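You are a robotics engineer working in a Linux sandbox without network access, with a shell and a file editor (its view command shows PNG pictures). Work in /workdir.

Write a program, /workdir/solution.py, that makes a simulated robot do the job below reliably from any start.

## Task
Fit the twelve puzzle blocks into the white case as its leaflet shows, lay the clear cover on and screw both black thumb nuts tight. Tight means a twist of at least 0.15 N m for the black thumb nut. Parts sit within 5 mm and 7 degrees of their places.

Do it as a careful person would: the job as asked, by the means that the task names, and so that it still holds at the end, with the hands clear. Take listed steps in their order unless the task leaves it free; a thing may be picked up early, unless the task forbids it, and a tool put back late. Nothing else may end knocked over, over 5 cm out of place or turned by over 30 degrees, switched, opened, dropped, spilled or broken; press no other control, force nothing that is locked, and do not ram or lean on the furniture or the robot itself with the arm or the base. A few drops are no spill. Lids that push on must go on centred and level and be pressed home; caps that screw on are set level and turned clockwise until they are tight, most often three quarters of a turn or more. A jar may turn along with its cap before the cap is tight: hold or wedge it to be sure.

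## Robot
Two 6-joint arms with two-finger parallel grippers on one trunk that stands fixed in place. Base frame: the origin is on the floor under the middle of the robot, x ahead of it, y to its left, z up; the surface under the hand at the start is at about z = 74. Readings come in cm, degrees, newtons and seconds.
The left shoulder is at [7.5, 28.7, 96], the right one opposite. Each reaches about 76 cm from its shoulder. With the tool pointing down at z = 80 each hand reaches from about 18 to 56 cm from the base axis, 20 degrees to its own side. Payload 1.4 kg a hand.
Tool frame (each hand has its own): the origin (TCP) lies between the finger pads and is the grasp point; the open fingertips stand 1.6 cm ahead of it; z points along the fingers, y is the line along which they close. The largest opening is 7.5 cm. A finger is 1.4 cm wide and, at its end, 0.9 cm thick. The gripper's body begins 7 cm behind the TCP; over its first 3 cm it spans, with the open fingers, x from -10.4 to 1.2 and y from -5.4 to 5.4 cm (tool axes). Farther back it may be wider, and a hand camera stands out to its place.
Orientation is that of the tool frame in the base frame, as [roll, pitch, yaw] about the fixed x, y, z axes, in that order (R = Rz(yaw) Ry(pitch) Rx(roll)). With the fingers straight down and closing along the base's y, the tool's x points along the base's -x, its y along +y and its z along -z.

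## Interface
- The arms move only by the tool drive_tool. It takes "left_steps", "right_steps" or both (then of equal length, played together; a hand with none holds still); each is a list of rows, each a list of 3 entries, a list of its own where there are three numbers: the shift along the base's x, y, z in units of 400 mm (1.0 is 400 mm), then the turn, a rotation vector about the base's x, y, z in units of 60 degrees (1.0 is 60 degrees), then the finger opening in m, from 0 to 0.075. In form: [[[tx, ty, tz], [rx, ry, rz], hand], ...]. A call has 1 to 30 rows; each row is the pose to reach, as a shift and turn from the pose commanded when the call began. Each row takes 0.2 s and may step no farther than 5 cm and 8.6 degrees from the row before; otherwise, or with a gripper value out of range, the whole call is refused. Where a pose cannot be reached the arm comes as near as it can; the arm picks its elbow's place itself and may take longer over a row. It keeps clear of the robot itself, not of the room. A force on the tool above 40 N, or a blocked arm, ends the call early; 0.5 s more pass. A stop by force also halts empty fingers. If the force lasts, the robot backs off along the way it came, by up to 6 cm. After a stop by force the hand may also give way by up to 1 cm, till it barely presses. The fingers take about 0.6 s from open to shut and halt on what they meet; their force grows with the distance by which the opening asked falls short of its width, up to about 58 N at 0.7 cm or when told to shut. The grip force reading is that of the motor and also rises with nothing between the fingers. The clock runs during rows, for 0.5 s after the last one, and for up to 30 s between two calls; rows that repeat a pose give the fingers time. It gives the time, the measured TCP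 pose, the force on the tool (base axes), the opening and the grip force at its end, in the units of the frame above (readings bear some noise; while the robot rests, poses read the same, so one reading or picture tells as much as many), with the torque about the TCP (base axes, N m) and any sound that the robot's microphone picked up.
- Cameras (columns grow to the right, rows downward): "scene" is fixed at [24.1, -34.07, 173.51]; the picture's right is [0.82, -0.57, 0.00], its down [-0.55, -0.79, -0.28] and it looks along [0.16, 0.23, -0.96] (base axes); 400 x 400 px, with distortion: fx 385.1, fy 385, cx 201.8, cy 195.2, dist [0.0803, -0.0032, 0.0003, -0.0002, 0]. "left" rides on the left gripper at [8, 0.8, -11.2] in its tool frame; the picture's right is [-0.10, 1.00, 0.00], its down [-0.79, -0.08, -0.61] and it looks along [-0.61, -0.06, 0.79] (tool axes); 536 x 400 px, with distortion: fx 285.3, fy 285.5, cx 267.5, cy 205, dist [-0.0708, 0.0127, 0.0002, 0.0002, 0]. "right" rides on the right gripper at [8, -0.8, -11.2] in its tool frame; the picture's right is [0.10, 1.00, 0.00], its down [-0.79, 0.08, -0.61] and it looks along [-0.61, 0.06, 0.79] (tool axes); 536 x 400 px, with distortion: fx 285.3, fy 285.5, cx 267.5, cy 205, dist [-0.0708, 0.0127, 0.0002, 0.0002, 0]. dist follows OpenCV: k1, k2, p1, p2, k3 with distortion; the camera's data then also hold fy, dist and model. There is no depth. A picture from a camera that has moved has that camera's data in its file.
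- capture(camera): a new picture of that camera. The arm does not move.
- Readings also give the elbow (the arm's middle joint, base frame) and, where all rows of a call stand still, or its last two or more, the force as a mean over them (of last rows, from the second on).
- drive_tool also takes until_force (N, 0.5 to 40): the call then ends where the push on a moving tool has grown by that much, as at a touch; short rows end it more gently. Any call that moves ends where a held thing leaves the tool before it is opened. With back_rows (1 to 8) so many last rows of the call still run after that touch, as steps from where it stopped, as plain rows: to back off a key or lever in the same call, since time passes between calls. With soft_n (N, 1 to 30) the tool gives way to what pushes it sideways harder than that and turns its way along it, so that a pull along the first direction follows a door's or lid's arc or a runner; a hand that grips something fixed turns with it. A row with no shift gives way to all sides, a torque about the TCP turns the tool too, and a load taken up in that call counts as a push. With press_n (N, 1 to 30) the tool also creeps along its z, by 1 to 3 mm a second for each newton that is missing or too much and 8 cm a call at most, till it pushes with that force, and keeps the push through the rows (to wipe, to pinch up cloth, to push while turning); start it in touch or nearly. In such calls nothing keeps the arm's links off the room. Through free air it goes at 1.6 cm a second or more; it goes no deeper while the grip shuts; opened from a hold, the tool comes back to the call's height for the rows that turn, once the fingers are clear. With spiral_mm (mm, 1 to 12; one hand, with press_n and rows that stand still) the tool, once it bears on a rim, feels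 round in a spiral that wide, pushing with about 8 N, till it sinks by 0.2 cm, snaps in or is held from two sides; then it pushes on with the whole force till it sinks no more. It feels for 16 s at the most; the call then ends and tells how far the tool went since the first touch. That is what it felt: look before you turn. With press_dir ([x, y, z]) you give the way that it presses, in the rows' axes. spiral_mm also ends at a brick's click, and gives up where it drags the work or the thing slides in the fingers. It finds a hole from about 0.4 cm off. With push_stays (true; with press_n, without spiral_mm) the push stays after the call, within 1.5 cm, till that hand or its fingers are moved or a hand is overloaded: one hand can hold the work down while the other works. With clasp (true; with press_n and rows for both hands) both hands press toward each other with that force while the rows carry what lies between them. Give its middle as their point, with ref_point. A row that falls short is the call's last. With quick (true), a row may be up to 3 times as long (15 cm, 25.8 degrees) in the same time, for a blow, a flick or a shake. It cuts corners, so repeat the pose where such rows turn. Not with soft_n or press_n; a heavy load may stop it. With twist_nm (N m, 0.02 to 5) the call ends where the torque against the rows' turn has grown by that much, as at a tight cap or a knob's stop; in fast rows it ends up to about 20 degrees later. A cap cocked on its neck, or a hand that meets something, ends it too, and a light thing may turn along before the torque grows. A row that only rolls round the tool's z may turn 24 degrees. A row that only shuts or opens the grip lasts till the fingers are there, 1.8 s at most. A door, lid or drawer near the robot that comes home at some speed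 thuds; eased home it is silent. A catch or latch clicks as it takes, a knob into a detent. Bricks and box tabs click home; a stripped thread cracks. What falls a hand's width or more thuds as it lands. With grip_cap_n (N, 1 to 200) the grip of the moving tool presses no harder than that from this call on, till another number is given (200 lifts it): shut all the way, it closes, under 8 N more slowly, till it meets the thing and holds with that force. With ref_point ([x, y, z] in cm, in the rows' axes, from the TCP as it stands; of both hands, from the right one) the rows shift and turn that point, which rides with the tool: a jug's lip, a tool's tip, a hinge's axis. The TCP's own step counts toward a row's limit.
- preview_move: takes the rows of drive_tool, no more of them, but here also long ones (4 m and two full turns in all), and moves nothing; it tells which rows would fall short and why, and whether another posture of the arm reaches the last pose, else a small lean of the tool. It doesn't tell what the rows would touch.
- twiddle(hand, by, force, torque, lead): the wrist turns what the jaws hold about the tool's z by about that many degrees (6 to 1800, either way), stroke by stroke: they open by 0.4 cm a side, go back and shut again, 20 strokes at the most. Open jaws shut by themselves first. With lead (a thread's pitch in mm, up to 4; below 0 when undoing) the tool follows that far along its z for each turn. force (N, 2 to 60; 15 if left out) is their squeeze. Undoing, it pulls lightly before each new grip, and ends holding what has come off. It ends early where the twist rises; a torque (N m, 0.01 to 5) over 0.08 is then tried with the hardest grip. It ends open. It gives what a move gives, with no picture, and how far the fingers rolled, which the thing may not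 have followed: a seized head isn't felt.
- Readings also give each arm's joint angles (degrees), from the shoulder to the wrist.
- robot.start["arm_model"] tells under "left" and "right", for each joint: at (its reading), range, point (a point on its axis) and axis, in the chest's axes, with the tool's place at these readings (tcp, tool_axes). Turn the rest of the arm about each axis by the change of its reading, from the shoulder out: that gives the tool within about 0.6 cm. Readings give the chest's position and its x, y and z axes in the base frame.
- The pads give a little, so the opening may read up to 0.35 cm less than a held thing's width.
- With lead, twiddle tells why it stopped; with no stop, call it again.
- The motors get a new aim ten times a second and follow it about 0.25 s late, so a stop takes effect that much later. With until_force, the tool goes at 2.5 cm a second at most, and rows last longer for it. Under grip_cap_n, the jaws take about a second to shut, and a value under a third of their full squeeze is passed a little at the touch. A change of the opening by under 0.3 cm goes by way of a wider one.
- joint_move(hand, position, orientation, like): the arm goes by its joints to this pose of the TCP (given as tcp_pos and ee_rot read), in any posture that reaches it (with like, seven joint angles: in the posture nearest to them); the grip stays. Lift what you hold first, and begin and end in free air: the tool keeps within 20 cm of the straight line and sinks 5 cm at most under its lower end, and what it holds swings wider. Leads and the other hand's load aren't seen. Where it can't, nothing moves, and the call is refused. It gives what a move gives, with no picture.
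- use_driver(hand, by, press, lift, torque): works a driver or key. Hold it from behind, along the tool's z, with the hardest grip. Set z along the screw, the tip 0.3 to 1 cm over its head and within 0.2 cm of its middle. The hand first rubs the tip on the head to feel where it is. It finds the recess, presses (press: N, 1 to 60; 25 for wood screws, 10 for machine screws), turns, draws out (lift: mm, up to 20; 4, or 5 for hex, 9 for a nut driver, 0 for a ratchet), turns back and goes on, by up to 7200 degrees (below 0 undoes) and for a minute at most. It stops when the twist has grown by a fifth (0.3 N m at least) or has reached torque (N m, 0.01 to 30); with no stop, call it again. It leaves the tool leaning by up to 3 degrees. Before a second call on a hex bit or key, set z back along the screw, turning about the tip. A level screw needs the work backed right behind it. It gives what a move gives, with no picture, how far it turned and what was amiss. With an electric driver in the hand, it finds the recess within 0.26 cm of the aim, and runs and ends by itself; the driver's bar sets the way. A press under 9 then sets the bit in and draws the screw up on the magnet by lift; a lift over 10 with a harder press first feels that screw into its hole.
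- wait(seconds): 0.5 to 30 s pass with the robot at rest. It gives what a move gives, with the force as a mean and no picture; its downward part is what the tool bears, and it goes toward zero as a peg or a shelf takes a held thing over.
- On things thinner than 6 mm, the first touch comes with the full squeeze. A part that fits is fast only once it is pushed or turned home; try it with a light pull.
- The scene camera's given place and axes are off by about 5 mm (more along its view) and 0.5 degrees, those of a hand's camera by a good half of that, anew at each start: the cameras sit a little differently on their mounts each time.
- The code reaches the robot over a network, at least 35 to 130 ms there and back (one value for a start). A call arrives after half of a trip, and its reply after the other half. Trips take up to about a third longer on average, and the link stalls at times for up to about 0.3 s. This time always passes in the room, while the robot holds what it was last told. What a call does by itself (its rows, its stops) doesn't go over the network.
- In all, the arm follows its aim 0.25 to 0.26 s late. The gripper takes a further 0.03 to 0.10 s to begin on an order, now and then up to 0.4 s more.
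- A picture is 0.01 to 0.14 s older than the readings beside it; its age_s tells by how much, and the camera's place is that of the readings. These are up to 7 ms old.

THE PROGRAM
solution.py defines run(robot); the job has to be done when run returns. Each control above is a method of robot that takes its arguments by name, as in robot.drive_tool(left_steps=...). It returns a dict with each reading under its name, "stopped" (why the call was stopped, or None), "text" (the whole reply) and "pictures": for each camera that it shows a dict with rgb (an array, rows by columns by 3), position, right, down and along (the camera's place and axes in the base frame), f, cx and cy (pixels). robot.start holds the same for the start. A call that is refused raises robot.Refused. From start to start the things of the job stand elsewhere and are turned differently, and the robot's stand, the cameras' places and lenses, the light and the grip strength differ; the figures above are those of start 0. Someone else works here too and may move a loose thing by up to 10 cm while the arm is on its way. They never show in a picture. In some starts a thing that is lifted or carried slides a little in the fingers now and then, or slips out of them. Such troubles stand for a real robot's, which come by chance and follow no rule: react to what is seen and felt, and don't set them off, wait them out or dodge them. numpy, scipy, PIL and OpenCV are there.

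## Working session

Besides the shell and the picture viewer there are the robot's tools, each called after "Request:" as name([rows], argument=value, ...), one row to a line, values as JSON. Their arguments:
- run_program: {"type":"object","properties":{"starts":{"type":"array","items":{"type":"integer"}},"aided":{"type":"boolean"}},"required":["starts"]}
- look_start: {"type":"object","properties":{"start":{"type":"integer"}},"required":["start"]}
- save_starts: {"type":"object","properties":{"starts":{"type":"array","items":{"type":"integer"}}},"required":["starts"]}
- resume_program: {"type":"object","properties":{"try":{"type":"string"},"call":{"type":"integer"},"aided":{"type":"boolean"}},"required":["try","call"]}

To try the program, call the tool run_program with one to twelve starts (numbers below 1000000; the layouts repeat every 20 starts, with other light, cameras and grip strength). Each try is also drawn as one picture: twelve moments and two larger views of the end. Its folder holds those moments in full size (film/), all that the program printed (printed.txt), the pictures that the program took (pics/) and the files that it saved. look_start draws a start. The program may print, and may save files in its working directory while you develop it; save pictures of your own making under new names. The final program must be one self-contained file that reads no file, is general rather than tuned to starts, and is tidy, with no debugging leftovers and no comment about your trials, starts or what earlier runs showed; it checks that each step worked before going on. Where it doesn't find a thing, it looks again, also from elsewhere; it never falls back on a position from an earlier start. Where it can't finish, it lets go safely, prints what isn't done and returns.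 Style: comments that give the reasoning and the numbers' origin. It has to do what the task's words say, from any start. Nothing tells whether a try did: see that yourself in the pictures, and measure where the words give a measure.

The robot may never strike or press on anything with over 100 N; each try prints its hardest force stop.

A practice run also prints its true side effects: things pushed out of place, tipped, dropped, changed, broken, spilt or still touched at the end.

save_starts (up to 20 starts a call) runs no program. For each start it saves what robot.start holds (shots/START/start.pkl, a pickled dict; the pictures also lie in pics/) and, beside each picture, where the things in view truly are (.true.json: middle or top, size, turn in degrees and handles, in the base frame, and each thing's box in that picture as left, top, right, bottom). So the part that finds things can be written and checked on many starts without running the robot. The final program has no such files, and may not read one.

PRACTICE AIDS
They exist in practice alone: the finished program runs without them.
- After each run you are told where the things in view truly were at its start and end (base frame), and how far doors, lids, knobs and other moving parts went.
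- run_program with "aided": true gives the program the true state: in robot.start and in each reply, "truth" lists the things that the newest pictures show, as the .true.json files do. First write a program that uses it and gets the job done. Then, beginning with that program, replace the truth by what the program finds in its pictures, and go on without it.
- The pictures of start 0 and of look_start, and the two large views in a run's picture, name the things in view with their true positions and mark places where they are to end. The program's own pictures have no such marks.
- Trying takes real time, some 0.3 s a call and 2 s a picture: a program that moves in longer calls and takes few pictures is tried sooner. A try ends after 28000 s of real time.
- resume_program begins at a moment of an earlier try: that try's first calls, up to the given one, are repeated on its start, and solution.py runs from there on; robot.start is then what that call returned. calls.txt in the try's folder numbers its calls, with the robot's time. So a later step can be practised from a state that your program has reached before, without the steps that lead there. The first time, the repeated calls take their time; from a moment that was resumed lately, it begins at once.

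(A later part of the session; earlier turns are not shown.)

```bash
cd /workdir; ls; wc -l s/*.py; cat build.sh; cat x/full.py; tail -n 60 runs/018_start31/notes.txt; echo ------; tail -n 40 runs/018_start35/notes.txt
```

```text
__pycache__
an1.py
an10.py
an11.py
an12.py
an13.py
an14.py
an2.py
an3.py
an4.py
an5.py
an5b.py
an6.py
an7.py
an8.py
an9.py
bench.pkl
build.sh
dbg.py
dev.py
ed.py
fing.pkl
fit6.pkl
fit6b.pkl
fit6c.pkl
lg.py
mkstate.py
mock.py
mont.py
pics
runs
s
s_bak0
s_bak1
s_bak2
s_bak3
s_bak4
shots
solution.py
src
start0
t1.py
t10.py
t11.py
t12.py
t13.py
t14.py
t15.py
t16.py
t17.py
t18.py
t19.py
t1b.py
t2.py
t20.py
t21.py
t22.py
t3.py
t3b.py
t4.py
t5.py
t6.py
t7.py
t8.py
t9.py
tape.pkl
tr.py
v
x
   163 s/a_geom.py
   185 s/b_shapes.py
   384 s/c_vision.py
   366 s/d_world.py
   168 s/e_arm.py
   373 s/f_plan.py
   254 s/g_job.py
   218 s/h_job.py
  2111 total
#!/bin/bash
# build.sh [experiment.py...]: solution.py = parts + wrapper + experiments
cd /workdir; cat s/?_*.py > solution.py
if [ -n "$1" ]; then cat dev.py "$@" >> solution.py; fi
python3 -m py_compile solution.py && wc -l solution.py
run = wrapped(run)
 130.2 #46 p19 TROUBLE the I was not gripped
 132.2 #48 p20 look 20 l  0.2s I:66/72 se:85/27
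 132.2 #48 p20 MOVE I left w 5.0 yaw 30 tilt 42 aside
 144.7 #50 p21 look 21 l  0.4s I*91/70
 144.7 #50 p21 TROUBLE the I is not where it was
 144.7 #51 p22 look 22 l  0.1s I:88/71
 144.7 #51 p22 MOVE I left w 3.5 yaw 45 tilt 42 aside
 158.4 #53 p23 look 23 l  0.1s I:94/68
 161.5 #55 p24 look 24 l  0.1s I:92/63
 161.5 #55 p24 lined [ 0.79 -0.85  1.5 ] miss 1.21
 164.8 #56 p24 down [-0.12  0.13 -1.27]
 165.9 #57 p24 gripped 1.39
 167.5 #59 p25 look 25 l  0.8s I:7/41
 167.5 #59 p25 TROUBLE there is no place to put down the I
 170.6 #61 p26 look 26 l  0.9s I:4/44
 170.6 #61 p26 TROUBLE in recovery there is no place to put down the I
 170.6 #62 p27 look 27 l  0.8s I:2/39
 170.6 #62 p27 TROUBLE there is no place to put down the I
 170.6 #63 p28 look 28 l  0.7s I:2/36
 170.6 #63 p28 TROUBLE in recovery there is no place to put down the I
 170.6 #64 p29 look 29 l  0.8s I:2/35
 170.6 #64 p29 TROUBLE there is no place to put down the I
 170.6 #65 p30 look 30 l  0.6s I:5/34
 170.6 #65 p30 TROUBLE in recovery there is no place to put down the I
 170.6 #66 p31 look 31 l  0.9s I:2/35
 170.6 #66 p31 TROUBLE there is no place to put down the I
 170.6 #67 p32 look 32 l  0.9s I:5/34
 170.6 #67 p32 TROUBLE in recovery there is no place to put down the I
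 170.6 #68 p33 look 33 l  0.9s I:5/34
 170.6 #68 p33 TROUBLE there is no place to put down the I
 170.6 #69 p34 look 34 l  0.9s I:8/35
 170.6 #69 p34 TROUBLE in recovery there is no place to put down the I
 170.6 #70 p35 look 35 l  1.0s I:8/36
 170.6 #70 p35 TROUBLE there is no place to put down the I
 170.6 #71 p36 look 36 l  0.9s I:5/35
 170.6 #71 p36 TROUBLE in recovery there is no place to put down the I
 170.6 #72 p37 look 37 l  0.9s I:5/34
 170.6 #72 p37 TROUBLE there is no place to put down the I
 170.6 #73 p38 look 38 l  0.9s I:5/34
 170.6 #73 p38 TROUBLE in recovery there is no place to put down the I
 170.6 #74 p39 look 39 l  0.7s I:5/34
 170.6 #74 p39 TROUBLE there is no place to put down the I
 170.6 #75 p40 look 40 l  0.9s I:8/37
 170.6 #75 p40 TROUBLE in recovery there is no place to put down the I
 170.6 #76 p41 look 41 l  0.9s I:5/34
 170.6 #76 p41 TROUBLE there is no place to put down the I
 170.6 #77 p42 look 42 l  1.0s I:5/34
 170.6 #77 p42 TROUBLE in recovery there is no place to put down the I
 170.6 #78 p43 look 43 l  0.8s I:5/34
 170.6 #78 p43 TROUBLE there is no place to put down the I
 170.6 #79 p44 look 44 l  0.8s I:6/33
 170.6 #79 p44 TROUBLE in recovery there is no place to put down the I
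 170.6 #80 p45 look 45 l  0.7s I:7/39
 170.6 #80 p45 TROUBLE there is no place to put down the I
 170.6 #81 p46 look 46 l  0.8s I:5/35
 170.6 #81 p46 TROUBLE in recovery there is no place to put down the I
 170.6 #82 p47 look 47 l  0.6s I:6/33
 170.6 #82 p47 TROUBLE there is no place to put down the I
 170.6 #83 p48 look 48 l  0.8s I:5/34
 170.6 #83 p48 TROUBLE in recovery there is no place to put down the I
------
  51.6 #30 p14 look 4 l  0.7s I:100/10 V:52/17 X:100/20 F:100/16 T:100/18 W:100/18 ca:99/142 co:100/17 fi:100/14 se:100/13
  51.6 #30 p14 look 10 r  1.3s P:100/10 V:90/32 Y:100/16 F:100/22 U:95/20 N:82/23 ca:100/92 co:100/18 fi:100/17 se:100/12
  51.6 #30 p14 look 5 l  0.9s P:100/10 Y:100/38 U:96/31 W:100/12 ca:99/281 co:100/77 fi:100/18 se:100/10
  51.6 #30 p14 look 11 r  1.2s V:100/14 Y:100/19 F:100/25 U:95/20 ca:100/220 co:100/120
  51.6 #30 p14 look 6 l  1.1s P:100/36 X:91/23 Z:100/20 T:100/13 W:100/14 ca:96/258 co:100/102 fi:82/17
  51.6 #30 p14 look 12 r  1.3s V:100/28 Y:100/12 F:100/31 U:100/24 N:100/27 ca:96/192 co:100/116
  51.6 #30 p14 look 7 l  1.6s W:100/20 ca:88/197 co:100/86 fi:100/13 se:88/18
  51.6 #30 p14 look 13 r  1.2s V:100/29 Y:100/27 F:95/23 U:100/30 ca:93/91 co:100/47 se:100/17
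  51.6 #30 p14 look 8 l  0.6s I:100/14 Y:100/13 Z:100/12 F:100/39 T:100/31 U:100/30 W:100/30 ca:94/327 co:100/65
  51.6 #30 p14 look 14 r  0.8s Y:100/29 F:100/13 U:100/35 N:77/40 W:100/21 ca:99/329 co:98/98
  91.5 #34 p15 look 15 l  0.2s I:100/35 T:97/35 co:100/23
 101.1 #37 p16 look 16 r  0.5s Y:100/52 L*87/41 co:100/90
 101.1 #37 p16 TROUBLE the I is out of reach
 101.1 #38 p17 look 17 r  0.3s Y:100/52 L:87/41 co:100/92
 101.1 #38 p17 TROUBLE the I is out of reach
 101.1 #39 p18 look 18 r  0.3s Y:100/52 L:87/41 co:100/87
 101.1 #39 p18 TROUBLE the I is out of reach
 101.1 #40 p19 look 19 r  0.2s Y:100/52 L:87/41 co:100/92
 101.1 #40 p19 TROUBLE the I is out of reach
 101.1 #41 p20 look 20 r  0.2s Y:100/52 L:87/41 co:100/92
 101.1 #41 p20 TROUBLE the I is out of reach
 101.1 #42 p21 look 21 r  0.3s Y:100/52 L:85/41 co:100/91
 101.1 #42 p21 TROUBLE the I is out of reach
 101.1 #43 p22 look 22 r  0.3s Y:100/52 L:87/41 co:100/92
 101.1 #43 p22 TROUBLE the I is out of reach
 101.1 #44 p23 look 23 r  0.3s Y:100/52 L:87/41 co:100/91
 101.1 #44 p23 TROUBLE the I is out of reach
 101.1 #45 p24 look 24 r  0.3s Y:100/52 L:87/41 co:100/91
 101.1 #45 p24 TROUBLE the I is out of reach
 101.1 #46 p25 look 25 r  0.2s Y:100/52 L:87/41 co:100/91
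 101.1 #46 p25 TROUBLE the I is out of reach
 101.1 #47 p26 look 26 r  0.2s Y:100/52 L:87/41 co:100/91
 101.1 #47 p26 TROUBLE the I is out of reach
 101.1 #48 p27 look 27 r  0.3s Y:100/52 L:87/41 co:100/92
 101.1 #48 p27 TROUBLE the I is out of reach
 101.1 #49 p28 look 28 r  0.3s Y:100/52 L:87/41 co:100/84
 101.1 #49 p28 TROUBLE the I is out of reach
 101.1 #50 p29 look 29 r  0.2s Y:100/52 L:87/41 co:100/89
 101.1 #50 p29 TROUBLE the I is out of reach
 101.1 #51 p30 look 30 r  0.2s Y:100/52 L:90/41 co:100/92
```

```bash
cd /workdir; cat s/a_geom.py s/b_shapes.py
```

```text
"""Fit twelve puzzle blocks into their case, lay the cover on and screw down two thumb nuts.

The blocks have 1 mm of play, while the arms' readings are off by up to a centimetre and several
degrees. So everything is measured with the hand cameras: the edges of known shapes are fitted to
each picture, and one Kalman filter holds both the poses of the things and the errors of the arms.
Each transfer is planned against a collision model, watched, and checked once it is done.

Units are cm, degrees and newtons; only rotation vectors are in radians. A pose is a 4 x 4 matrix.
"""
import functools
import itertools

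import cv2
import numpy as np
from scipy.ndimage import gaussian_filter1d

TABLE = 74.0                        # height of the bench, from the robot's description
UP = np.array([0.0, 0.0, 1.0])
DOWN = np.diag([-1.0, 1.0, -1.0])   # the tool with its fingers straight down


# ------------------------------------------------------------------------------------ geometry

def rx(angle):
    c, s = np.cos(np.radians(angle)), np.sin(np.radians(angle))
    return np.array([[1, 0, 0], [0, c, -s], [0, s, c]])


def ry(angle):
    c, s = np.cos(np.radians(angle)), np.sin(np.radians(angle))
    return np.array([[c, 0, s], [0, 1, 0], [-s, 0, c]])


def rz(angle):
    c, s = np.cos(np.radians(angle)), np.sin(np.radians(angle))
    return np.array([[c, -s, 0], [s, c, 0], [0, 0, 1]])


def pose(rotation, position):
    T = np.eye(4)
    T[:3, :3], T[:3, 3] = rotation, position
    return T


def level(x, y, z, yaw=0.0):
    return pose(rz(yaw), (x, y, z))


def inverse(T):
    return pose(T[:3, :3].T, -T[:3, 3] @ T[:3, :3])


def apply(T, points):
    return points @ T[:3, :3].T + T[:3, 3]


def shifted(T, shift):
    return pose(T[:3, :3], T[:3, 3] + shift)


def nudged(T, twist):
    """T shifted by twist[:3] and turned about its own origin by twist[3:], in its parent's axes."""
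    return pose(cv2.Rodrigues(np.array(twist[3:], float))[0] @ T[:3, :3], T[:3, 3] + twist[:3])


def gap(A, B):
    """The twist that nudges A onto B."""
    R = B[:3, :3] @ A[:3, :3].T
    # OpenCV rounds the tiniest turns to nothing; for those the skew part is exact enough.
    turn = (R - R.T)[[2, 0, 1], [1, 2, 0]] / 2 if R.trace() > 2.9999 else cv2.Rodrigues(R)[0].ravel()
    return np.concatenate([B[:3, 3] - A[:3, 3], turn])


def distance(A, B):
    return np.linalg.norm(A[:3, 3] - B[:3, 3])


def angle_between(A, B):
    return np.degrees(np.linalg.norm(gap(A, B)[3:]))


def bearing(vector):
    return np.degrees(np.arctan2(vector[1], vector[0]))


def heading(T):
    return bearing(T[:3, 0])


def lean(T):
    return np.degrees(np.arccos(np.clip(T[2, 2], -1, 1)))


def wrap(angle, period=360):
    return (angle + period / 2) % period - period / 2


def unit(vectors):
    return vectors / (np.linalg.norm(vectors, axis=-1, keepdims=True) + 1e-12)


def grid(*axes):
    return np.stack(np.meshgrid(*axes, indexing='ij'), -1).astype(float)


# ---------------------------------------------------------------------------------- kinematics

# Closed form of the chain in robot.start["arm_model"]. The joints are azimuth, shoulder, elbow,
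# wrist pitch, wrist yaw and roll. The TCP lies 4.4 cm off the roll axis.
SHOULDERS = {'left': np.array([6.0, 30.0, 96.0]), 'right': np.array([6.0, -30.0, 96.0])}
OFFSET, UPPER_ARM, FOREARM, WRIST, ELBOW_BEND = 2.0, 26.4, 25.224, 7.4, 13.76
TCP_FROM_WRIST = np.array([4.4, 0.0, 16.633])
Q_MIN = np.array([-148.0, -88.0, 20.0, -88.0, -88.0, -118.0])
Q_MAX = np.array([148.0, 118.0, 175.0, 88.0, 88.0, 118.0])


def link_angles(q):
    return np.radians([q[1], q[1] + q[2] - ELBOW_BEND, q[1] + q[2] + q[3]])


def joint_points(side, q):
    """Where the elbow, the wrist's pitch joint and its yaw joint are."""
    angles, lengths = link_angles(q), np.array([UPPER_ARM, FOREARM, WRIST])
    out, up = OFFSET + np.cumsum(lengths * np.sin(angles)), np.cumsum(lengths * np.cos(angles))
    azimuth = np.radians(q[0])
    return SHOULDERS[side] + np.c_[out * np.cos(azimuth), out * np.sin(azimuth), up]


def forward(side, q):
    R = rz(q[0]) @ ry(q[1] + q[2] + q[3]) @ rx(q[4]) @ rz(q[5])
    return pose(R, joint_points(side, q)[2] + R @ TCP_FROM_WRIST)


def backward(side, T):
    """Joint angles for a tool pose. Beyond reach the elbow comes out straight, under its limit."""
    wrist = T[:3, 3] - T[:3, :3] @ TCP_FROM_WRIST - SHOULDERS[side]
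    azimuth = bearing(wrist)
    M = rz(-azimuth) @ T[:3, :3]
    pitch = np.arctan2(M[0, 2], M[2, 2]) % (2 * np.pi)
    out = np.hypot(*wrist[:2]) - OFFSET - WRIST * np.sin(pitch)
    up = wrist[2] - WRIST * np.cos(pitch)
    elbow = np.arccos(np.clip((out ** 2 + up ** 2 - UPPER_ARM ** 2 - FOREARM ** 2)
                              / (2 * UPPER_ARM * FOREARM), -1, 1))
    shoulder = np.arctan2(out, up) - np.arctan2(FOREARM * np.sin(elbow),
                                                UPPER_ARM + FOREARM * np.cos(elbow))
    shoulder, elbow, pitch = np.degrees([shoulder, elbow, pitch]) + [0, ELBOW_BEND, 0]
    return np.array([azimuth, shoulder, elbow, pitch - shoulder - elbow,
                     np.degrees(np.arcsin(np.clip(-M[1, 2], -1, 1))), bearing([M[1, 1], M[1, 0]])])


def joint_margin(q):
    return np.minimum(q - Q_MIN, Q_MAX - q).min()


def joint_line(side, start, end):
    """Evenly spaced joint angles, about 3 cm or 6 degrees of the tool apart."""
    poses = [forward(side, q) for q in np.linspace(start, end, 5)]
    n = sum(max(distance(a, b) / 3, angle_between(a, b) / 6) for a, b in zip(poses, poses[1:]))
    # The last steps are shorter, or the soft joints would overshoot.
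    n = int(n) + 1
    return [start + (end - start) * k / n for k in [*range(1, n), n - 0.4, n - 0.1, n]]


# -------------------------------------------------------------------------------------- shapes
# All sizes were measured in hand camera pictures. A shape's origin is the middle of its underside.

RED, YELLOW, GREEN, BLUE, WHITE, BLACK, GLASS, BENCH, HAND = range(9)
TINTS = np.array([[190, 50, 38], [200, 160, 30], [75, 145, 35], [35, 85, 165], [200, 197, 192],
                  [40, 40, 40], [130, 135, 110], [185, 168, 143]], float)

# The leaflet's view from above, far row first, and the order of its steps. The blocks go by their
# usual pentomino letters.
LAYOUT = ['IPPYYYYVVV',
          'IPPXYLLLLV',
          'IPXXXFZZLV',
          'ITWXFFFZUU',
          'ITWWNNFZZU',
          'TTTWWNNNUU']
ORDER = 'IPVYXLZFTUNW'
COLOURS = dict(I=RED, Y=RED, F=RED, U=RED, L=YELLOW, T=YELLOW, N=YELLOW,
               P=GREEN, Z=GREEN, W=GREEN, X=BLUE, V=BLUE)
CELL, BLOCK_HEIGHT = 1.6, 1.8
INSET = 0.075       # a block's edge shows this far inside its cells: half the play, and a bevel
CHAMFER = 0.22      # lead-in round a block's underside
FLOOR, WALL, BOSS, STUD_TOP = 0.54, 1.47, 2.45, 3.9     # heights in the case
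STUD_X = 9.8
PLATE, HANDLE_TOP = 0.45, 2.22                           # heights on the cover
NUT_RADIUS, NUT_WIDTH, NUT_HEIGHT = 1.27, 2.55, 1.55


def rectangle(x0, x1, y0, y1):
    return np.array([[x0, y0], [x1, y0], [x1, y1], [x0, y1]], float)


def circle(radius, n):
    angles = np.arange(n) * 2 * np.pi / n
    return radius * np.c_[np.cos(angles), np.sin(angles)]


def prism_edges(outline, bottom, top, colour, rim_only=False):
    """Edges of a prism with an anticlockwise outline (clockwise for a hole).

    An edge is (start, end, the normals of its two faces, the ways across those faces), and a colour.
    """
    edges = []
    points = np.c_[outline, np.zeros(len(outline))]
    for a, b, c in zip(points, np.roll(points, -1, 0), np.roll(points, -2, 0)):
        along, onward = unit(b - a), unit(c - b)
        out = np.cross(along, UP)
        side = (top - bottom) * UP
        edges.append([a + top * UP, b + top * UP, UP, out, -out, -side])
        if not rim_only:
            edges.append([a + bottom * UP, b + bottom * UP, out, -UP, side, -out])
            if onward @ out < 0:
                edges.append([b + bottom * UP, b + top * UP, out, np.cross(onward, UP),
                              -along, onward])
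    return [(edge, colour) for edge in edges]


class Shape:
    """Boxes (low and high corner) that hide and hit other things, and edges to fit in pictures."""

    def __init__(self, colour, boxes, edges=(), period=360, is_round=False):
        self.colour, self.period, self.is_round = colour, period, is_round
        self.boxes = np.array(boxes, float)
        self.edges = np.array([edge for edge, _ in edges]).reshape(-1, 6, 3)
        self.edge_colours = np.array([colour for _, colour in edges])
        self.low, self.high = self.boxes[:, 0].min(0), self.boxes[:, 1].max(0)
        self.radius = np.linalg.norm(np.maximum(-self.low, self.high)[:2])
        if is_round:
            self.radius = self.high[0]
            self.hulls = [np.array([[*p, z] for p in circle(box[1, 0], 16) for z in box[:, 2]])
                          for box in self.boxes]
        else:
            self.hulls = [grid(*box.T).reshape(-1, 3) for box in self.boxes]
        self.corners = np.vstack(self.hulls)

    def distances(self, points):
        """How far points in the shape's own frame are from it; negative inside."""
        middle, half = self.boxes.mean(1), np.diff(self.boxes, axis=1)[:, 0] / 2
        beyond = np.abs(points[:, None] - middle) - half
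        if self.is_round:
            beyond[..., 0] = np.linalg.norm(points[:, None, :2], axis=2) - half[:, 0]
            beyond[..., 1] = -np.inf
        return (np.linalg.norm(np.maximum(beyond, 0), axis=2) + np.minimum(beyond.max(2), 0)).min(1)


class Block(Shape):
    def __init__(self, letter):
        cells = np.array([[column - 4.5, 2.5 - row] for row, line in enumerate(LAYOUT)
                          for column, c in enumerate(line) if c == letter])
        middle = (cells.min(0) + cells.max(0)) / 2
        cells -= middle
        filled = {tuple(cell) for cell in cells}
        self.cells = cells * CELL
        self.home = level(*middle * CELL, FLOOR)        # its place in the case
        self.outline = self.walk_round(filled)
        self.sides = [(np.r_[cell * CELL + (CELL / 2 - 0.05) * out, 0], np.r_[out, 0])
                      for cell in cells for out in np.round(circle(1, 4))
                      if tuple(cell + out) not in filled]
        spans = [(a, b) for a in cells for b in cells if (a <= b).all()
                 and ((cells >= a) & (cells <= b)).all(1).sum() == np.prod(b - a + 1)]
        largest = [(a, b) for a, b in spans
                   if sum((c <= a).all() and (d >= b).all() for c, d in spans) == 1]
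        half = CELL / 2 - INSET
        boxes = [[[*(a * CELL - half), CHAMFER], [*(b * CELL + half), BLOCK_HEIGHT]]
                 for a, b in largest]
        period = (90 if filled == {(-y, x) for x, y in filled} else
                  180 if filled == {(-x, -y) for x, y in filled} else 360)
        colour = COLOURS[letter]
        super().__init__(colour, boxes, prism_edges(self.outline, CHAMFER, BLOCK_HEIGHT, colour),
                         period)

    @staticmethod
    def walk_round(filled):
        ways = {}
        for x, y in filled:
            for dx, dy in (1, 0), (0, 1), (-1, 0), (0, -1):
                if (x + dx, y + dy) not in filled:
                    ways[x + (dx + dy) / 2, y + (dy - dx) / 2] = np.array([-dy, dx])
        point, last, outline = np.array(min(ways)), np.array([0, -1]), []
        for _ in ways:
            way = ways[tuple(point)]
            if (way != last).any():
                inward = np.array([-way[1] - last[1], way[0] + last[0]])
                outline.append(point * CELL + INSET * inward)
            point, last = point + way, way
        return np.array(outline)


def places_for(block):
    """The poses in the case at which a block fills its cells."""
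    return [block.home @ level(0, 0, 0, yaw) for yaw in range(0, 360, block.period)]


def case_shape():
    x, y, inner_x, inner_y, bevel = 10.99, 5.55, 8.06, 4.89, 0.17
    boxes = [[[-x, -y, 0], [x, y, FLOOR]]]
    edges = (prism_edges(rectangle(-x, x, -y, y), 0, WALL, WHITE, True)
             + prism_edges(rectangle(-inner_x, inner_x, -inner_y, inner_y)[::-1], 0, WALL - bevel,
                           WHITE, True))
    for s in -1, 1:
        boxes += [np.sort(np.array(box) * [s, s, 1], axis=0) for box in (
            [[-x, inner_y, 0], [x, y, WALL - bevel]], [[-x, inner_y + 2 * bevel, 0], [x, y, WALL]],
            [[inner_x, -y, 0], [x, y, WALL - bevel]], [[9.11, -3.97, 0], [10.77, 3.97, BOSS]],
            [[STUD_X - 0.3, -0.3, 0], [STUD_X + 0.3, 0.3, STUD_TOP]])]
        edges += prism_edges(s * rectangle(9.11, 10.77, -3.97, 3.97), 0, BOSS, WHITE, True)
    return Shape(WHITE, boxes, edges, 180)


BLOCKS = {letter: Block(letter) for letter in ORDER}
CASE = case_shape()
HANDLE_X, HANDLE_Y = 2.16, 0.67
# The cover's boxes hold only its handle, since the clear plate hides nothing.
COVER = Shape(BLACK, [[[-HANDLE_X, -HANDLE_Y, PLATE], [HANDLE_X, HANDLE_Y, HANDLE_TOP]]],
              prism_edges(rectangle(-HANDLE_X, HANDLE_X, -HANDLE_Y, HANDLE_Y), PLATE, HANDLE_TOP,
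                          BLACK)
              + prism_edges(rectangle(-11, 11, -5.4, 5.4), 0.07, PLATE, GLASS), 180)
COVER_PLATE = Shape(GLASS, [[[-11, -5.4, 0], [11, 5.4, PLATE]]])
NUT_DISC = 0.56     # the knurled disc stands on a narrower hub
NUT = Shape(BLACK, [[[-NUT_RADIUS, -NUT_RADIUS, NUT_DISC], [NUT_RADIUS, NUT_RADIUS, NUT_HEIGHT]]],
            prism_edges(circle(NUT_RADIUS, 24), NUT_DISC, NUT_HEIGHT, BLACK)
            + prism_edges(circle(0.32, 10)[::-1], 0, NUT_HEIGHT, BLACK, True), is_round=True)

# The leaflet is 42 cm wide and leans back by 18 degrees. It is given in that leaning frame, from
# the middle of its foot. Its left and right edges are taken to run on to the wall.
LEAFLET_LEAN = 18
LEAFLET = Shape(WHITE, [[[0, -21, 0], [14, 21, 36]]])
# The bench's frame has its origin level with that foot, 35.5 cm left of the yellow tape: midway
# between the tape and the bench's left edge. The next job's leaflet and parts lie beyond the tape.
TAPE_Y = -35.5
NEXT_LEAFLET = Shape(WHITE, [[[1, -90, 0], [14, -38.5, 45]]])
ROOM = Shape(BENCH, [[[16, -99, 0], [30, 99, 99]], [[-45, 47, -9], [30, 60, 99]],    # wall, rack
                     [[-35, -99, 0], [16, -38.3, 1.8]], [[-35, -99, 0], [16, -44, 8]]])

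# Cross sections of a finger from its tip up: tool z, x from, x to, thickness.
TIP = 1.6
FINGER = np.array([[TIP, -0.49, 0.57, 0.27], [0.54, -1.52, 0.57, 0.47], [-1.12, -2.61, 0.57, 0.75],
                   [-4.06, -4.54, 0.6, 1.97], [-5.2, -5.4, 0.6, 2.4], [-7.0, -6.7, 0.8, 2.4]])
PALM = np.array([[-9.0, -4.8, -11.0], [0.7, 4.8, -6.3]])


def finger_sections(opening):
    """Corners of the sections in the tool frame, by finger, section and corner."""
    return np.array([[[[x, s * (opening / 2 + y), z] for x in (x0, x1) for y in (0, thickness)]
                      for z, x0, x1, thickness in FINGER] for s in (-1, 1)])
```

```bash
cd /workdir; cat s/e_arm.py
```

```text
# ---------------------------------------------------------------------------------------- arms

# Friction holds a joint up to 0.4 degrees off its aim and lets go with a jump, so small corrections
# only hunt. But a landing repeats to about 0.5 mm if all joints come from the same side, and if it
# comes down at 2 mm a row; it then ends 3.3 mm high. All this was measured in free air.
WIND_UP = np.array([0.5, -1, -1.5, 1, 0.7, 0.7])
USUAL_LEAD = np.array([0, 0, -0.33, 0, 0, 0])


class Trouble(Exception):
    """A step did not work out as planned."""


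class Stopped(Trouble):
    """The robot ended a move early."""


class Arm:
    """One arm: its readings, what it was last told, and how far the readings are from the truth."""

    # Spread of the errors: each joint's zero, the sag of the links under their weight, the pose of
    # the shoulder and of the gripper, and last what these miss in the present posture.
    SPREAD = np.r_[[3.0] * 6, [0.7] * 4, [0.3] * 3, [0.007] * 3, [0.25] * 3, [0.005] * 3,
                   [0.06] * 3, [0.002] * 3]

    def __init__(self, robot, side):
        self.robot, self.side = robot, side
        self.errors = np.zeros(len(self.SPREAD))
        self.slot = self.bench_blueness = None
        self.read(robot.start)
        self.q_seen, self.commanded, self.lead = self.q, self.read_pose, USUAL_LEAD
        self.aimed_opening = float(np.clip(self.opening, 0, 7.5))
        camera = read_camera(robot.capture(camera=side)['pictures'][side])
        self.mount = self.told_mount = inverse(self.read_pose) @ camera

    def read(self, reply):
        roll, pitch, yaw = reply[self.side + '_ee_rot']
        self.read_pose = pose(rz(yaw) @ ry(pitch) @ rx(roll), reply[self.side + '_tcp_pos'])
        self.q = backward(self.side, self.read_pose)
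        self.opening = reply[self.side + '_grip_width']
        self.force = np.array(reply[self.side + '_ft_force'])
        self.moment = np.array(reply[self.side + '_moment'])

    def adapt_to(self, views):
        """Finds how the camera sits on the hand, and how the bench looks in its colour cast."""
        self.mount = fit_mount(views, self.told_mount)
        bench = grid(np.arange(33, 53), np.arange(-26, 27), [TABLE])[:, :, 0]
        samples = []
        for view in views:
            view.hide_hand()
            camera = self.true_pose(view.q, self.errors) @ self.mount
            pixels = view.project(apply(inverse(camera), bench))
            samples.append(sample(view.blueness(), pixels)[view.labels_at(pixels) == BENCH])
        # The case, the cover and the leaflet are all bluer than the bench.
        self.bench_blueness = np.percentile(np.concatenate(samples), 30)

    @staticmethod
    def joint_errors(q, errors):
        upper, fore, wrist = np.sin(link_angles(q))
        return errors[:6] + [0, errors[6] * upper + errors[7] * fore, errors[8] * fore,
                             errors[9] * wrist, 0, 0]

    def mountings(self, errors):
        """The errors of the chain's foot and of its end, as poses to multiply it with."""
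        shoulder = pose(np.eye(3), SHOULDERS[self.side])
        return nudged(shoulder, errors[10:16]) @ inverse(shoulder), nudged(np.eye(4), errors[16:22])

    def true_pose(self, q, errors):
        foot, end = self.mountings(errors)
        return nudged(foot @ forward(self.side, q + self.joint_errors(q, errors)) @ end, errors[22:])

    @property
    def pose(self):
        return self.true_pose(self.q, self.errors)

    def joints_for(self, T):
        """The joint readings at which the tool is truly at T."""
        foot, end = self.mountings(self.errors)
        true = backward(self.side, inverse(foot) @ nudged(T, -self.errors[22:]) @ inverse(end))
        return true - self.joint_errors(true - self.errors[:6], self.errors)

    def picture(self):
        return View(self.robot.capture(camera=self.side)['pictures'][self.side], self)

    @property
    def aim(self):
        return backward(self.side, self.commanded)

    def play(self, aims, opening=None, **options):
        """Commands a list of joint angles, a row each."""
        if min(map(joint_margin, aims)) < min(0, joint_margin(self.aim) - 0.1):
            raise Trouble('the %s arm does not reach that far' % self.side)
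        if opening is not None:
            self.aimed_opening = float(np.clip(opening, 0, 7.5))
        poses = [self.commanded]
        for q in aims:
            start, twist = poses[-1], gap(poses[-1], forward(self.side, q))
            # A row may step 5 cm and 8.6 degrees at most.
            n = int(max(np.linalg.norm(twist[:3]) / 4.8, np.degrees(np.linalg.norm(twist[3:])) / 8.3)) + 1
            poses += [nudged(start, twist * (k + 1) / n) for k in range(n)]
        while len(poses) > 1:
            # A rotation vector tells the way round only for less than half a turn.
            turned = np.cumsum([angle_between(a, b) for a, b in zip(poses, poses[1:31])])
            steps = [gap(self.commanded, T) for T in poses[1:1 + np.sum(turned < 175)]]
            rows = [[(step[:3] / 40).tolist(), (np.degrees(step[3:]) / 60).tolist(),
                     self.aimed_opening / 100] for step in steps]
            reply = self.robot.drive_tool(**{self.side + '_steps': rows}, **options)
            self.read(reply)
            poses = poses[len(rows):]
            self.commanded = poses[0]
            stopped = reply['stopped'] or ('out of reach' if 'out of reach' in reply['text'] else None)
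            if stopped:
                self.commanded = self.read_pose
                raise Stopped('the %s arm did not get there (%s)' % (self.side, stopped))

    def follow(self, path, opening=None, **options):
        """Drives through joint angles, and rests at the last."""
        self.play([*path, path[-1]], opening, **options)

    def line_to(self, T, step=1.0, start=None):
        """Joint readings that take the tool to T along a straight line, step cm apart."""
        start = self.pose if start is None else start
        twist = gap(start, T)
        n = int(max(np.linalg.norm(twist[:3]), np.degrees(np.linalg.norm(twist[3:])) / 3) / step) + 1
        return [self.joints_for(nudged(start, twist * (k + 1) / n)) for k in range(n)]

    def slide(self, T, step):
        self.follow(self.line_to(T, step))

    def swing(self, T, opening=None):
        self.follow(joint_line(self.side, self.q, self.joints_for(T)), opening)

    def land(self, T):
        """Comes down the last centimetre to a pose in free air, and learns from what it misses."""
        top = shifted(nudged(T, self.lead), UP)
        q = self.joints_for(top)
        self.follow([q + WIND_UP] * 3 + [q] + self.line_to(shifted(top, -UP), 0.2, top))
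        self.lead = self.lead + 0.6 * gap(self.pose, T)

    def lower(self, T, step=0.2):
        """Goes on from a landing, with the joints kept as taut as they are."""
        self.follow(self.line_to(nudged(T, self.lead), step, self.true_pose(self.aim, self.errors)))

    def shake(self, radius):
        """Circles and twists about its aim, to free what has caught on an edge."""
        T = self.true_pose(self.aim, self.errors)
        self.follow([self.joints_for(nudged(T, size * radius * np.array(
            [np.cos(k), np.sin(k), 0, 0, 0, 0.1 * np.sin(0.6 * k)])))
            for k, size in enumerate(np.interp(range(20), (0, 3, 12, 19), (0.4, 1, 1, 0)))])

    def turn(self, path, twist):
        """Follows a path; True if it was ended by the twist growing that much."""
        try:
            self.follow(path, twist_nm=twist)
        except Stopped as stop:
            if 'torque' in str(stop):
                return True
            raise
        return False

    def miss(self, T, points):
        """How far sideways some points on the tool are from where they would be at T."""
        return np.linalg.norm((apply(T, points) - apply(self.pose, points))[:, :2], axis=1).max()

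    def grip(self, opening):
        self.play([self.aim], opening)
```

```bash
cd /workdir; cat s/f_plan.py
```

```text
# ------------------------------------------------------------------------------------ planning

def hand_points(opening):
    """Points over the hand in the tool frame, each with the room that it needs round it.

    The fingers are taken 1.4 cm wide and 0.9 cm thick at least, as the robot's description has it.
    """
    points = []
    for z in [*np.arange(TIP, -1.2, -0.4), -2, -3, -4, -5, -6]:
        x0, x1, thickness = (np.interp(-z, -FINGER[:, 0], FINGER[:, i]) for i in (1, 2, 3))
        for x in np.linspace(min(x0, -0.7), 0.7, 4):
            points += [[x, s * (opening / 2 + y), z, 0.15 * max(0, -z - 1)]
                       for s in (-1, 1) for y in (0, max(thickness, 0.9))]
    palm = grid(np.linspace(-10.4, 1.2, 5), np.linspace(-5.4, 5.4, 5), [-7, -10], [0.7])
    # The camera's housing was felt out against the bench; it is given 0.8 cm more.
    camera = [[8.5, -1.5, -12.3, 2.5], [8.5, 1.5, -12.3, 2.5], [4, 0, -13, 3]]
    motor = [[-4.4, 0, -13, 5.5], [-4.4, 0, -17, 5.5]]
    return np.vstack([points, palm.reshape(-1, 4), camera, motor])


HAND_SHUT = hand_points(0)
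HAND_GROWTH = hand_points(1) - HAND_SHUT


def surface_points(shape):
    """Points along the edges of a shape, no more than 5 mm apart."""
    return np.vstack([np.linspace(a, b, int(np.linalg.norm(b - a) / 0.5) + 1, endpoint=False)
                      for a, b in shape.edges[:, :2]])


PARKED_HAND = Shape(BLACK, [[[-11, -6, -30], [11, 6, 2]]])
# The robot keeps its hands off its own trunk: mostly behind x = 9, and never ahead of x = 15.
TRUNK = Shape(WHITE, [[[-20, -40, 0], [9, 40, 22]]])


def parking(arm, bench):
    """Out of the other arm's way. The rack leaves less room on the left than there is on the right."""
    y = -38 if arm.side == 'right' else 24 if bench is None else np.clip(bench[1, 3] + 35, 24, 42)
    return pose(rz(bearing([22, y] - SHOULDERS[arm.side][:2])) @ DOWN, (22, y, 97))


class Obstacles:
    """Everything that an arm has to keep clear of, but for some things."""

    def __init__(self, world, arm, without=()):
        other = world.arms[arm is world.arms[0]]
        self.bodies = world.fixtures() + [(PARKED_HAND, parking(other, world.bench)),
                                          (TRUNK, level(0, 0, TABLE))]
        for thing in world.known():
            if thing not in without and not thing.holder:
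                self.bodies += [(shape, thing.local) for shape in
                                ([COVER, COVER_PLATE] if thing.shape is COVER else [thing.shape])]
        self.inverses = [inverse(T) for _, T in self.bodies]
        self.middles = np.array([T[:3, 3] for _, T in self.bodies])
        self.radii = np.array([shape.radius + np.abs([shape.low[2], shape.high[2]]).max()
                               for shape, _ in self.bodies])

    def room(self, points, needed=0, most=2.0):
        """The least distance from some points to any obstacle, up to most."""
        needed = np.broadcast_to(needed, len(points))
        near = np.linalg.norm(points[:, None] - self.middles, axis=2) - needed[:, None] \
            < self.radii + most
        for i in np.nonzero(near.any(0))[0]:
            local = apply(self.inverses[i], points[near[:, i]])
            most = min(most, (self.bodies[i][0].distances(local) - needed[near[:, i]]).min())
        return most

    def clearance(self, arm, q, tool, opening, load=None):
        """Room left round an arm in a pose. A load is a set of points in the tool frame."""
        hand = HAND_SHUT + opening * HAND_GROWTH
        elbow, pitch, yaw = joint_points(arm.side, q + arm.errors[:6])
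        points = np.vstack([apply(tool, hand[:, :3]), np.linspace(elbow, pitch, 5), yaw])
        needed = np.r_[hand[:, 3], [5.0] * 6]
        if load is not None:
            points, needed = np.vstack([points, apply(tool, load)]), np.r_[needed, np.zeros(len(load))]
        return min(self.room(points, needed), (points[:, 2] - needed).min() - TABLE)

    def lowest(self, arm, tool, opening):
        """How far above a tool pose the fingers have to stay, to open without touching anything."""
        q, height = backward(arm.side, tool), 0
        while height < 3:
            lack = 0.08 - self.clearance(arm, q, shifted(tool, height * UP), opening)
            if lack < 0.005:
                break
            height += max(lack, 0.1)
        return height

    def route(self, arm, goal, opening, load):
        """Joint readings for a way to a tool pose that keeps 1.5 cm of room, or None.

        Ways are grown from both ends till they meet: first up, then back, and then at random.
        """
        points = None if load is None else apply(load.local, surface_points(load.shape))
        ends = [(arm.q, arm.pose), (arm.joints_for(goal), goal)]
        # Near either end the room can be no more than it is there.
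        rooms = [self.clearance(arm, q, T, opening, points) - 0.15 for q, T in ends]

        def free(q):
            T = arm.true_pose(q, arm.errors)
            needed = min(1.5, *(room + 0.1 * distance(T, end) for room, (_, end) in zip(rooms, ends)))
            return self.clearance(arm, q, T, opening, points) >= needed

        def passable(a, b):
            checks = np.linspace(a, b, 2 * len(joint_line(arm.side, a, b)))[1:]
            return all(map(free, [*checks[3::5], *checks]))

        def straightened(corners):
            path = []
            while len(corners) > 1:
                k = next((k for k in range(len(corners) - 1, 1, -1) if passable(corners[0], corners[k])), 1)
                path += joint_line(arm.side, corners[0], corners[k])
                corners = corners[k:]
            return path

        if joint_margin(ends[1][0]) < 1:
            return None
        if passable(arm.q, ends[1][0]):
            return joint_line(arm.side, arm.q, ends[1][0])
        trees, random = [[[q]] for q, _ in ends], np.random.default_rng(int(abs(arm.q.sum()) * 1e3))
        for k in range(800):
            tree, other = trees[k % 2], trees[1 - k % 2]
            way = tree[-1 if k < 10 else random.integers(len(tree))]
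            T = arm.true_pose(way[-1], arm.errors)
            back = unit((SHOULDERS[arm.side] - T[:3, 3]) * [1, 1, 0])
            step = np.r_[2.5 * UP if k < 4 else 5 * back if k < 10 else 2 * back + UP, 0, 0, 0]
            q = arm.joints_for(nudged(T, step + (k >= 10) * random.normal(0, [3, 3, 2, 0.1, 0.1, 0.4])))
            if joint_margin(q) > 2 and passable(way[-1], q):
                tree.append(way + [q])
                for rest in sorted(other, key=lambda rest: np.linalg.norm(rest[-1] - q))[:3]:
                    if passable(q, rest[-1]):
                        return straightened((tree[-1] + rest[::-1])[::-1 if k % 2 else 1])
        return None


class Grasp:
    """A way to hold a thing: the tool's pose in the thing's frame, and the width between the pads.

    A skew grasp meets a block's sides askew, so the block may turn as the fingers shut.
    """

    def __init__(self, shape, middle, width, yaw, tilt, depth, cost, skew=False):
        R = rz(yaw) @ ry(-tilt) @ DOWN
        # The pads are to meet the thing round that middle, with their lowest corner at that depth.
        corner = R @ [0.57 * np.sign(tilt), 0, TIP]
        sideways = (R @ [-0.15, 0, TIP - 0.3])[:2]
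        self.tool = pose(R, [*(middle - sideways), shape.high[2] - depth - corner[2]])
        self.width, self.yaw, self.tilt, self.depth, self.skew = width, yaw, tilt, depth, skew
        self.cost = cost + (tilt / 25) ** 2
        self.opening, self.release = min(width + 1.4, 7.5), width + 0.5

    def holds(self, opening):
        """The pads give, so the opening reads up to 0.35 cm under the width."""
        return (1 if self.skew else self.width - 0.6) < opening < self.width + 0.3

    def clears(self, block):
        return all(block.distances(apply(self.tool, (HAND_SHUT + w * HAND_GROWTH)[:, :3])).min() > 0.12
                   for w in (self.width + 0.3, self.opening))


TILTS = (0, 12, -12, -24, 22, 32, 42, 52)       # leaning the fingers outward adds 20 cm of reach


def bite(tilt):
    """How deep the fingers go down a block: little, as they cannot follow it into a full case."""
    return np.clip(0.7 + (abs(tilt) - 12) / 60, 0.7, 1.2)


def square_grasps(block):
    """Grasps across every straight run of cells."""
    for yaw in 0, 90, 180, 270:
        turn = rz(yaw)[:2, :2]
        cells = np.round(block.cells @ turn, 2)         # x along the pads, y from pad to pad
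        runs = set()
        for x, y in cells:
            line = set(cells[cells[:, 0] == x, 1])
            low = high = y
            while round(low - CELL, 2) in line:
                low = round(low - CELL, 2)
            while round(high + CELL, 2) in line:
                high = round(high + CELL, 2)
            runs.add((x, low, high))
        for x, low, high in sorted(runs):
            width = high - low + CELL - 0.1
            for shift, tilt in itertools.product((0, -0.3, 0.3), TILTS if width < 7 else ()):
                off_centre = abs(x + shift - cells[:, 0].mean())
                yield Grasp(block, turn @ [x + shift, (low + high) / 2], width, yaw, tilt, bite(tilt),
                            0.25 * off_centre ** 2 + abs(shift) + 0.3 * (width > 6))


def skew_grasps(block):
    """Grasps through the middle of a block at the headings in between."""
    outline = surface_points(block)[:, :2]
    for yaw, shift in itertools.product([a for a in range(0, 360, 15) if a % 90], (0, -0.8, 0.8, -1.6)):
        turn = rz(yaw)[:2, :2]
        points, x = outline @ turn, (block.cells @ turn)[:, 0].mean() + shift
        between = points[np.abs(points[:, 0] - x + 0.2) < 1.1, 1]
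        if len(between) and np.ptp(between) < 6.5:
            for tilt in 0, 22, 32, 42, 52:
                yield Grasp(block, turn @ [x, (between.min() + between.max()) / 2], np.ptp(between), yaw,
                            tilt, 1.2, abs(shift) + (wrap(yaw, 90) / 25) ** 2 + np.ptp(between) / 2, True)


@functools.cache
def grasps_for(shape, skew=False):
    if isinstance(shape, Block):
        return [grasp for grasp in (skew_grasps if skew else square_grasps)(shape) if grasp.clears(shape)]
    if skew:
        return []
    if shape is NUT:
        return [Grasp(NUT, np.zeros(2), NUT_WIDTH, yaw, tilt, 0.9, 0)
                for yaw in range(0, 360, 15) for tilt in TILTS]
    return [Grasp(COVER, np.zeros(2), 4.4 if yaw % 180 else 1.4, yaw, tilt, 1.4, 0)
            for yaw in (0, 90, 180, 270) for tilt in TILTS]


def joint_strain(q):
    """What speaks against a posture. A nearly straight elbow has no reach left to correct with."""
    if joint_margin(q) < 3 or q[2] < 29:
        return np.inf
    return (max(0, 20 - joint_margin(q)) / 12) ** 2 + (max(0, 43 - q[2]) / 6) ** 2


def strain(arm, tool):
    """What speaks against working at a tool pose and above it; infinite if it is out of reach."""
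    rear = (apply(tool, HAND_SHUT[:, :3])[:, 0] - HAND_SHUT[:, 3]).min()
    return (max(joint_strain(arm.joints_for(shifted(tool, up * UP))) for up in (0, 4.5))
            + (max(0, 15.5 - rear) / 2) ** 2)


def least_strain(arm, tool):
    """A quick guess at the strain that errs on the low side."""
    return joint_strain(arm.joints_for(tool))


def cheapest(options, guess, cost, limit=np.inf):
    """The least cost under a limit and its option, or (limit, None). Guesses must be low."""
    best = None
    for bound, option in sorted(((guess(*option), option) for option in options), key=lambda pair: pair[0]):
        if bound >= limit:
            break
        found = cost(*option)
        if found < limit:
            limit, best = found, option
    return limit, best


class Planner:
    """Chooses the arm and the grasp for a thing, and a stop on the bench if one grasp will not do."""

    def __init__(self, world, thing, failed=(), without=None):
        self.world, self.thing, self.failed = world, thing, failed
        self.obstacles = {arm: Obstacles(world, arm, [thing, without]) for arm in world.arms}
        self.holds = list(itertools.product(world.arms, grasps_for(thing.shape)))

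    @staticmethod
    def guess(arm, grasp, T):
        return grasp.cost / 2 + least_strain(arm, T @ grasp.tool)

    def on_bench(self, arm, grasp, T):
        """Cost of taking or leaving the thing at a pose."""
        tool = T @ grasp.tool
        room = self.obstacles[arm].clearance(arm, backward(arm.side, tool), tool, grasp.opening)
        if room < 0.2:
            return np.inf
        return (grasp.cost / 2 + strain(arm, tool) + (max(0, 0.7 - room) / 0.4) ** 2
                + self.distrust(arm, grasp))

    def distrust(self, arm, grasp):
        """Holds like those that led to trouble are tried last."""
        return sum(0.7 + 0.7 * (other.tilt == grasp.tilt) + (other is grasp)
                   for thing, hand, other in self.failed
                   if thing is self.thing and hand is arm and other.yaw == grasp.yaw)

    def in_case(self, arm, grasp, T):
        """Cost of leaving the thing at a pose. The less it has to drop, the better."""
        tool = T @ grasp.tool
        height = self.obstacles[arm].lowest(arm, tool, grasp.release)
        if height > 1.25:
            return np.inf
        # A leaning hand sees the case at a flat angle.
        return grasp.cost / 2 + strain(arm, tool) + 1.5 * height ** 2 + (max(grasp.tilt, 0) / 18) ** 2

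    def few_best(self, poses, cost):
        """(cost, arm, grasp) of the ten best holds that differ in arm, heading or tilt."""
        groups = {}
        for (arm, grasp), T in itertools.product(self.holds, poses):
            groups.setdefault((arm, grasp.yaw, grasp.tilt), []).append((arm, grasp, T))
        best = []
        for group in sorted(groups.values(), key=lambda group: group[0][1].tilt ** 2):
            found, option = cheapest(group, self.guess, cost, best[9][0] if len(best) > 9 else np.inf)
            if option:
                best = sorted(best + [(found, *option[:2])], key=lambda entry: entry[0])[:10]
        return best

    def stops(self):
        """Free poses on the front part of the bench."""
        shape, obstacles = self.thing.shape, self.obstacles[self.world.arms[0]]
        radius = (COVER_PLATE if shape is COVER else shape).radius
        rim = np.c_[circle(radius / 2, 6), np.full(6, 0.4)]
        spots = grid(np.arange(-28, -6, 3), np.arange(-28, 29, 3.5), [0]).reshape(-1, 3)
        return [level(*spot, yaw) for spot in apply(self.world.bench, spots)
                if obstacles.room(spot + rim, radius / 2) > 0.8
                for yaw in range(0, 360, 30)]

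    def next_move(self, goals):
        """(arm, grasp, where to, whether that is a goal), or None if the thing cannot be taken."""
        here = self.thing.local
        least, move = cheapest(
            [(*hold, goal) for hold in self.holds for goal in goals],
            lambda arm, grasp, T: self.guess(arm, grasp, here) + self.guess(arm, grasp, T),
            lambda arm, grasp, T: self.on_bench(arm, grasp, here) + self.in_case(arm, grasp, T))
        if least < 3.5:
            return *move, True
        first, second = self.few_best([here], self.on_bench), self.few_best(goals, self.in_case)

        def via(T, cost):
            legs = [cheapest(holds, lambda known, arm, grasp: known + self.guess(arm, grasp, T),
                             lambda known, arm, grasp: known + cost(arm, grasp, T))
                    for holds in (first, second)]
            # The first leg needs no precision, so it counts for less. Where no second leg is to
            # be had, a stop near the case is still a step forward.
            return (2 + 0.5 * legs[0][0] + min(legs[1][0], 50 + distance(T, goals[0]))
                    + distance(T, here) / 100), legs[0][1]

        _, stop = cheapest([(T,) for T in self.stops()], lambda T: via(T, self.guess)[0],
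                           lambda T: via(T, self.on_bench)[0] - 0.3, least)
        if stop:
            return *via(stop[0], self.on_bench)[1][1:], stop[0], False
        return move and (*move, True)

    def any_hold(self):
        """(arm, grasp) to take the thing with, even askew, or None."""
        here = self.thing.local
        skew = list(itertools.product(self.world.arms, grasps_for(self.thing.shape, True)))
        return cheapest(self.holds + skew, lambda *hold: self.guess(*hold, here),
                        lambda *hold: self.on_bench(*hold, here))[1]

    def resting_place(self, arm, shun=None):
        """A free pose on the bench for the thing as an arm is holding it, away from another thing."""
        hold, here = inverse(self.thing.local), self.thing.pose

        def guess(T):
            return least_strain(arm, T @ hold) + distance(T, here) / 20 + angle_between(T, here) / 120

        def cost(T):
            tool = T @ hold
            room = self.obstacles[arm].clearance(arm, backward(arm.side, tool), tool, arm.opening + 1)
            return guess(T) + strain(arm, tool) + 3 * max(0, 0.5 - room) ** 0.5

        _, best = cheapest([(T,) for T in self.stops() if not shun or distance(T, shun.local) > 22],
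                           guess, cost)
        if best is None:
            raise Trouble('there is no place to put down the %s' % self.thing.name)
        return best[0]

    def strokes(self):
        """The arm, the grasp and the falling headings, 8 degrees apart, for turning a nut."""
        options = []
        for arm, tilt in itertools.product(self.world.arms, (0, 8, 16)):
            grasp = Grasp(NUT, np.zeros(2), NUT_WIDTH, 0, tilt, 0.9, 0)
            middle = self.thing.local[:3, 3]
            yaws = bearing(middle - SHOULDERS[arm.side]) + np.arange(96, -97, -8)
            costs = np.array([self.on_bench(arm, grasp, level(*middle, yaw)) for yaw in yaws])
            for n, first in itertools.product((21, 16, 11, 8), range(len(yaws))):
                if first + n <= len(yaws):
                    options.append((costs[first:first + n].max() + 42 / n + tilt / 10,
                                    arm, grasp, yaws[first:first + n]))
        cost, *best = min(options, key=lambda option: option[0])
        if cost == np.inf:
            raise Trouble('the %s cannot be turned where it is' % self.thing.name)
        return best
```

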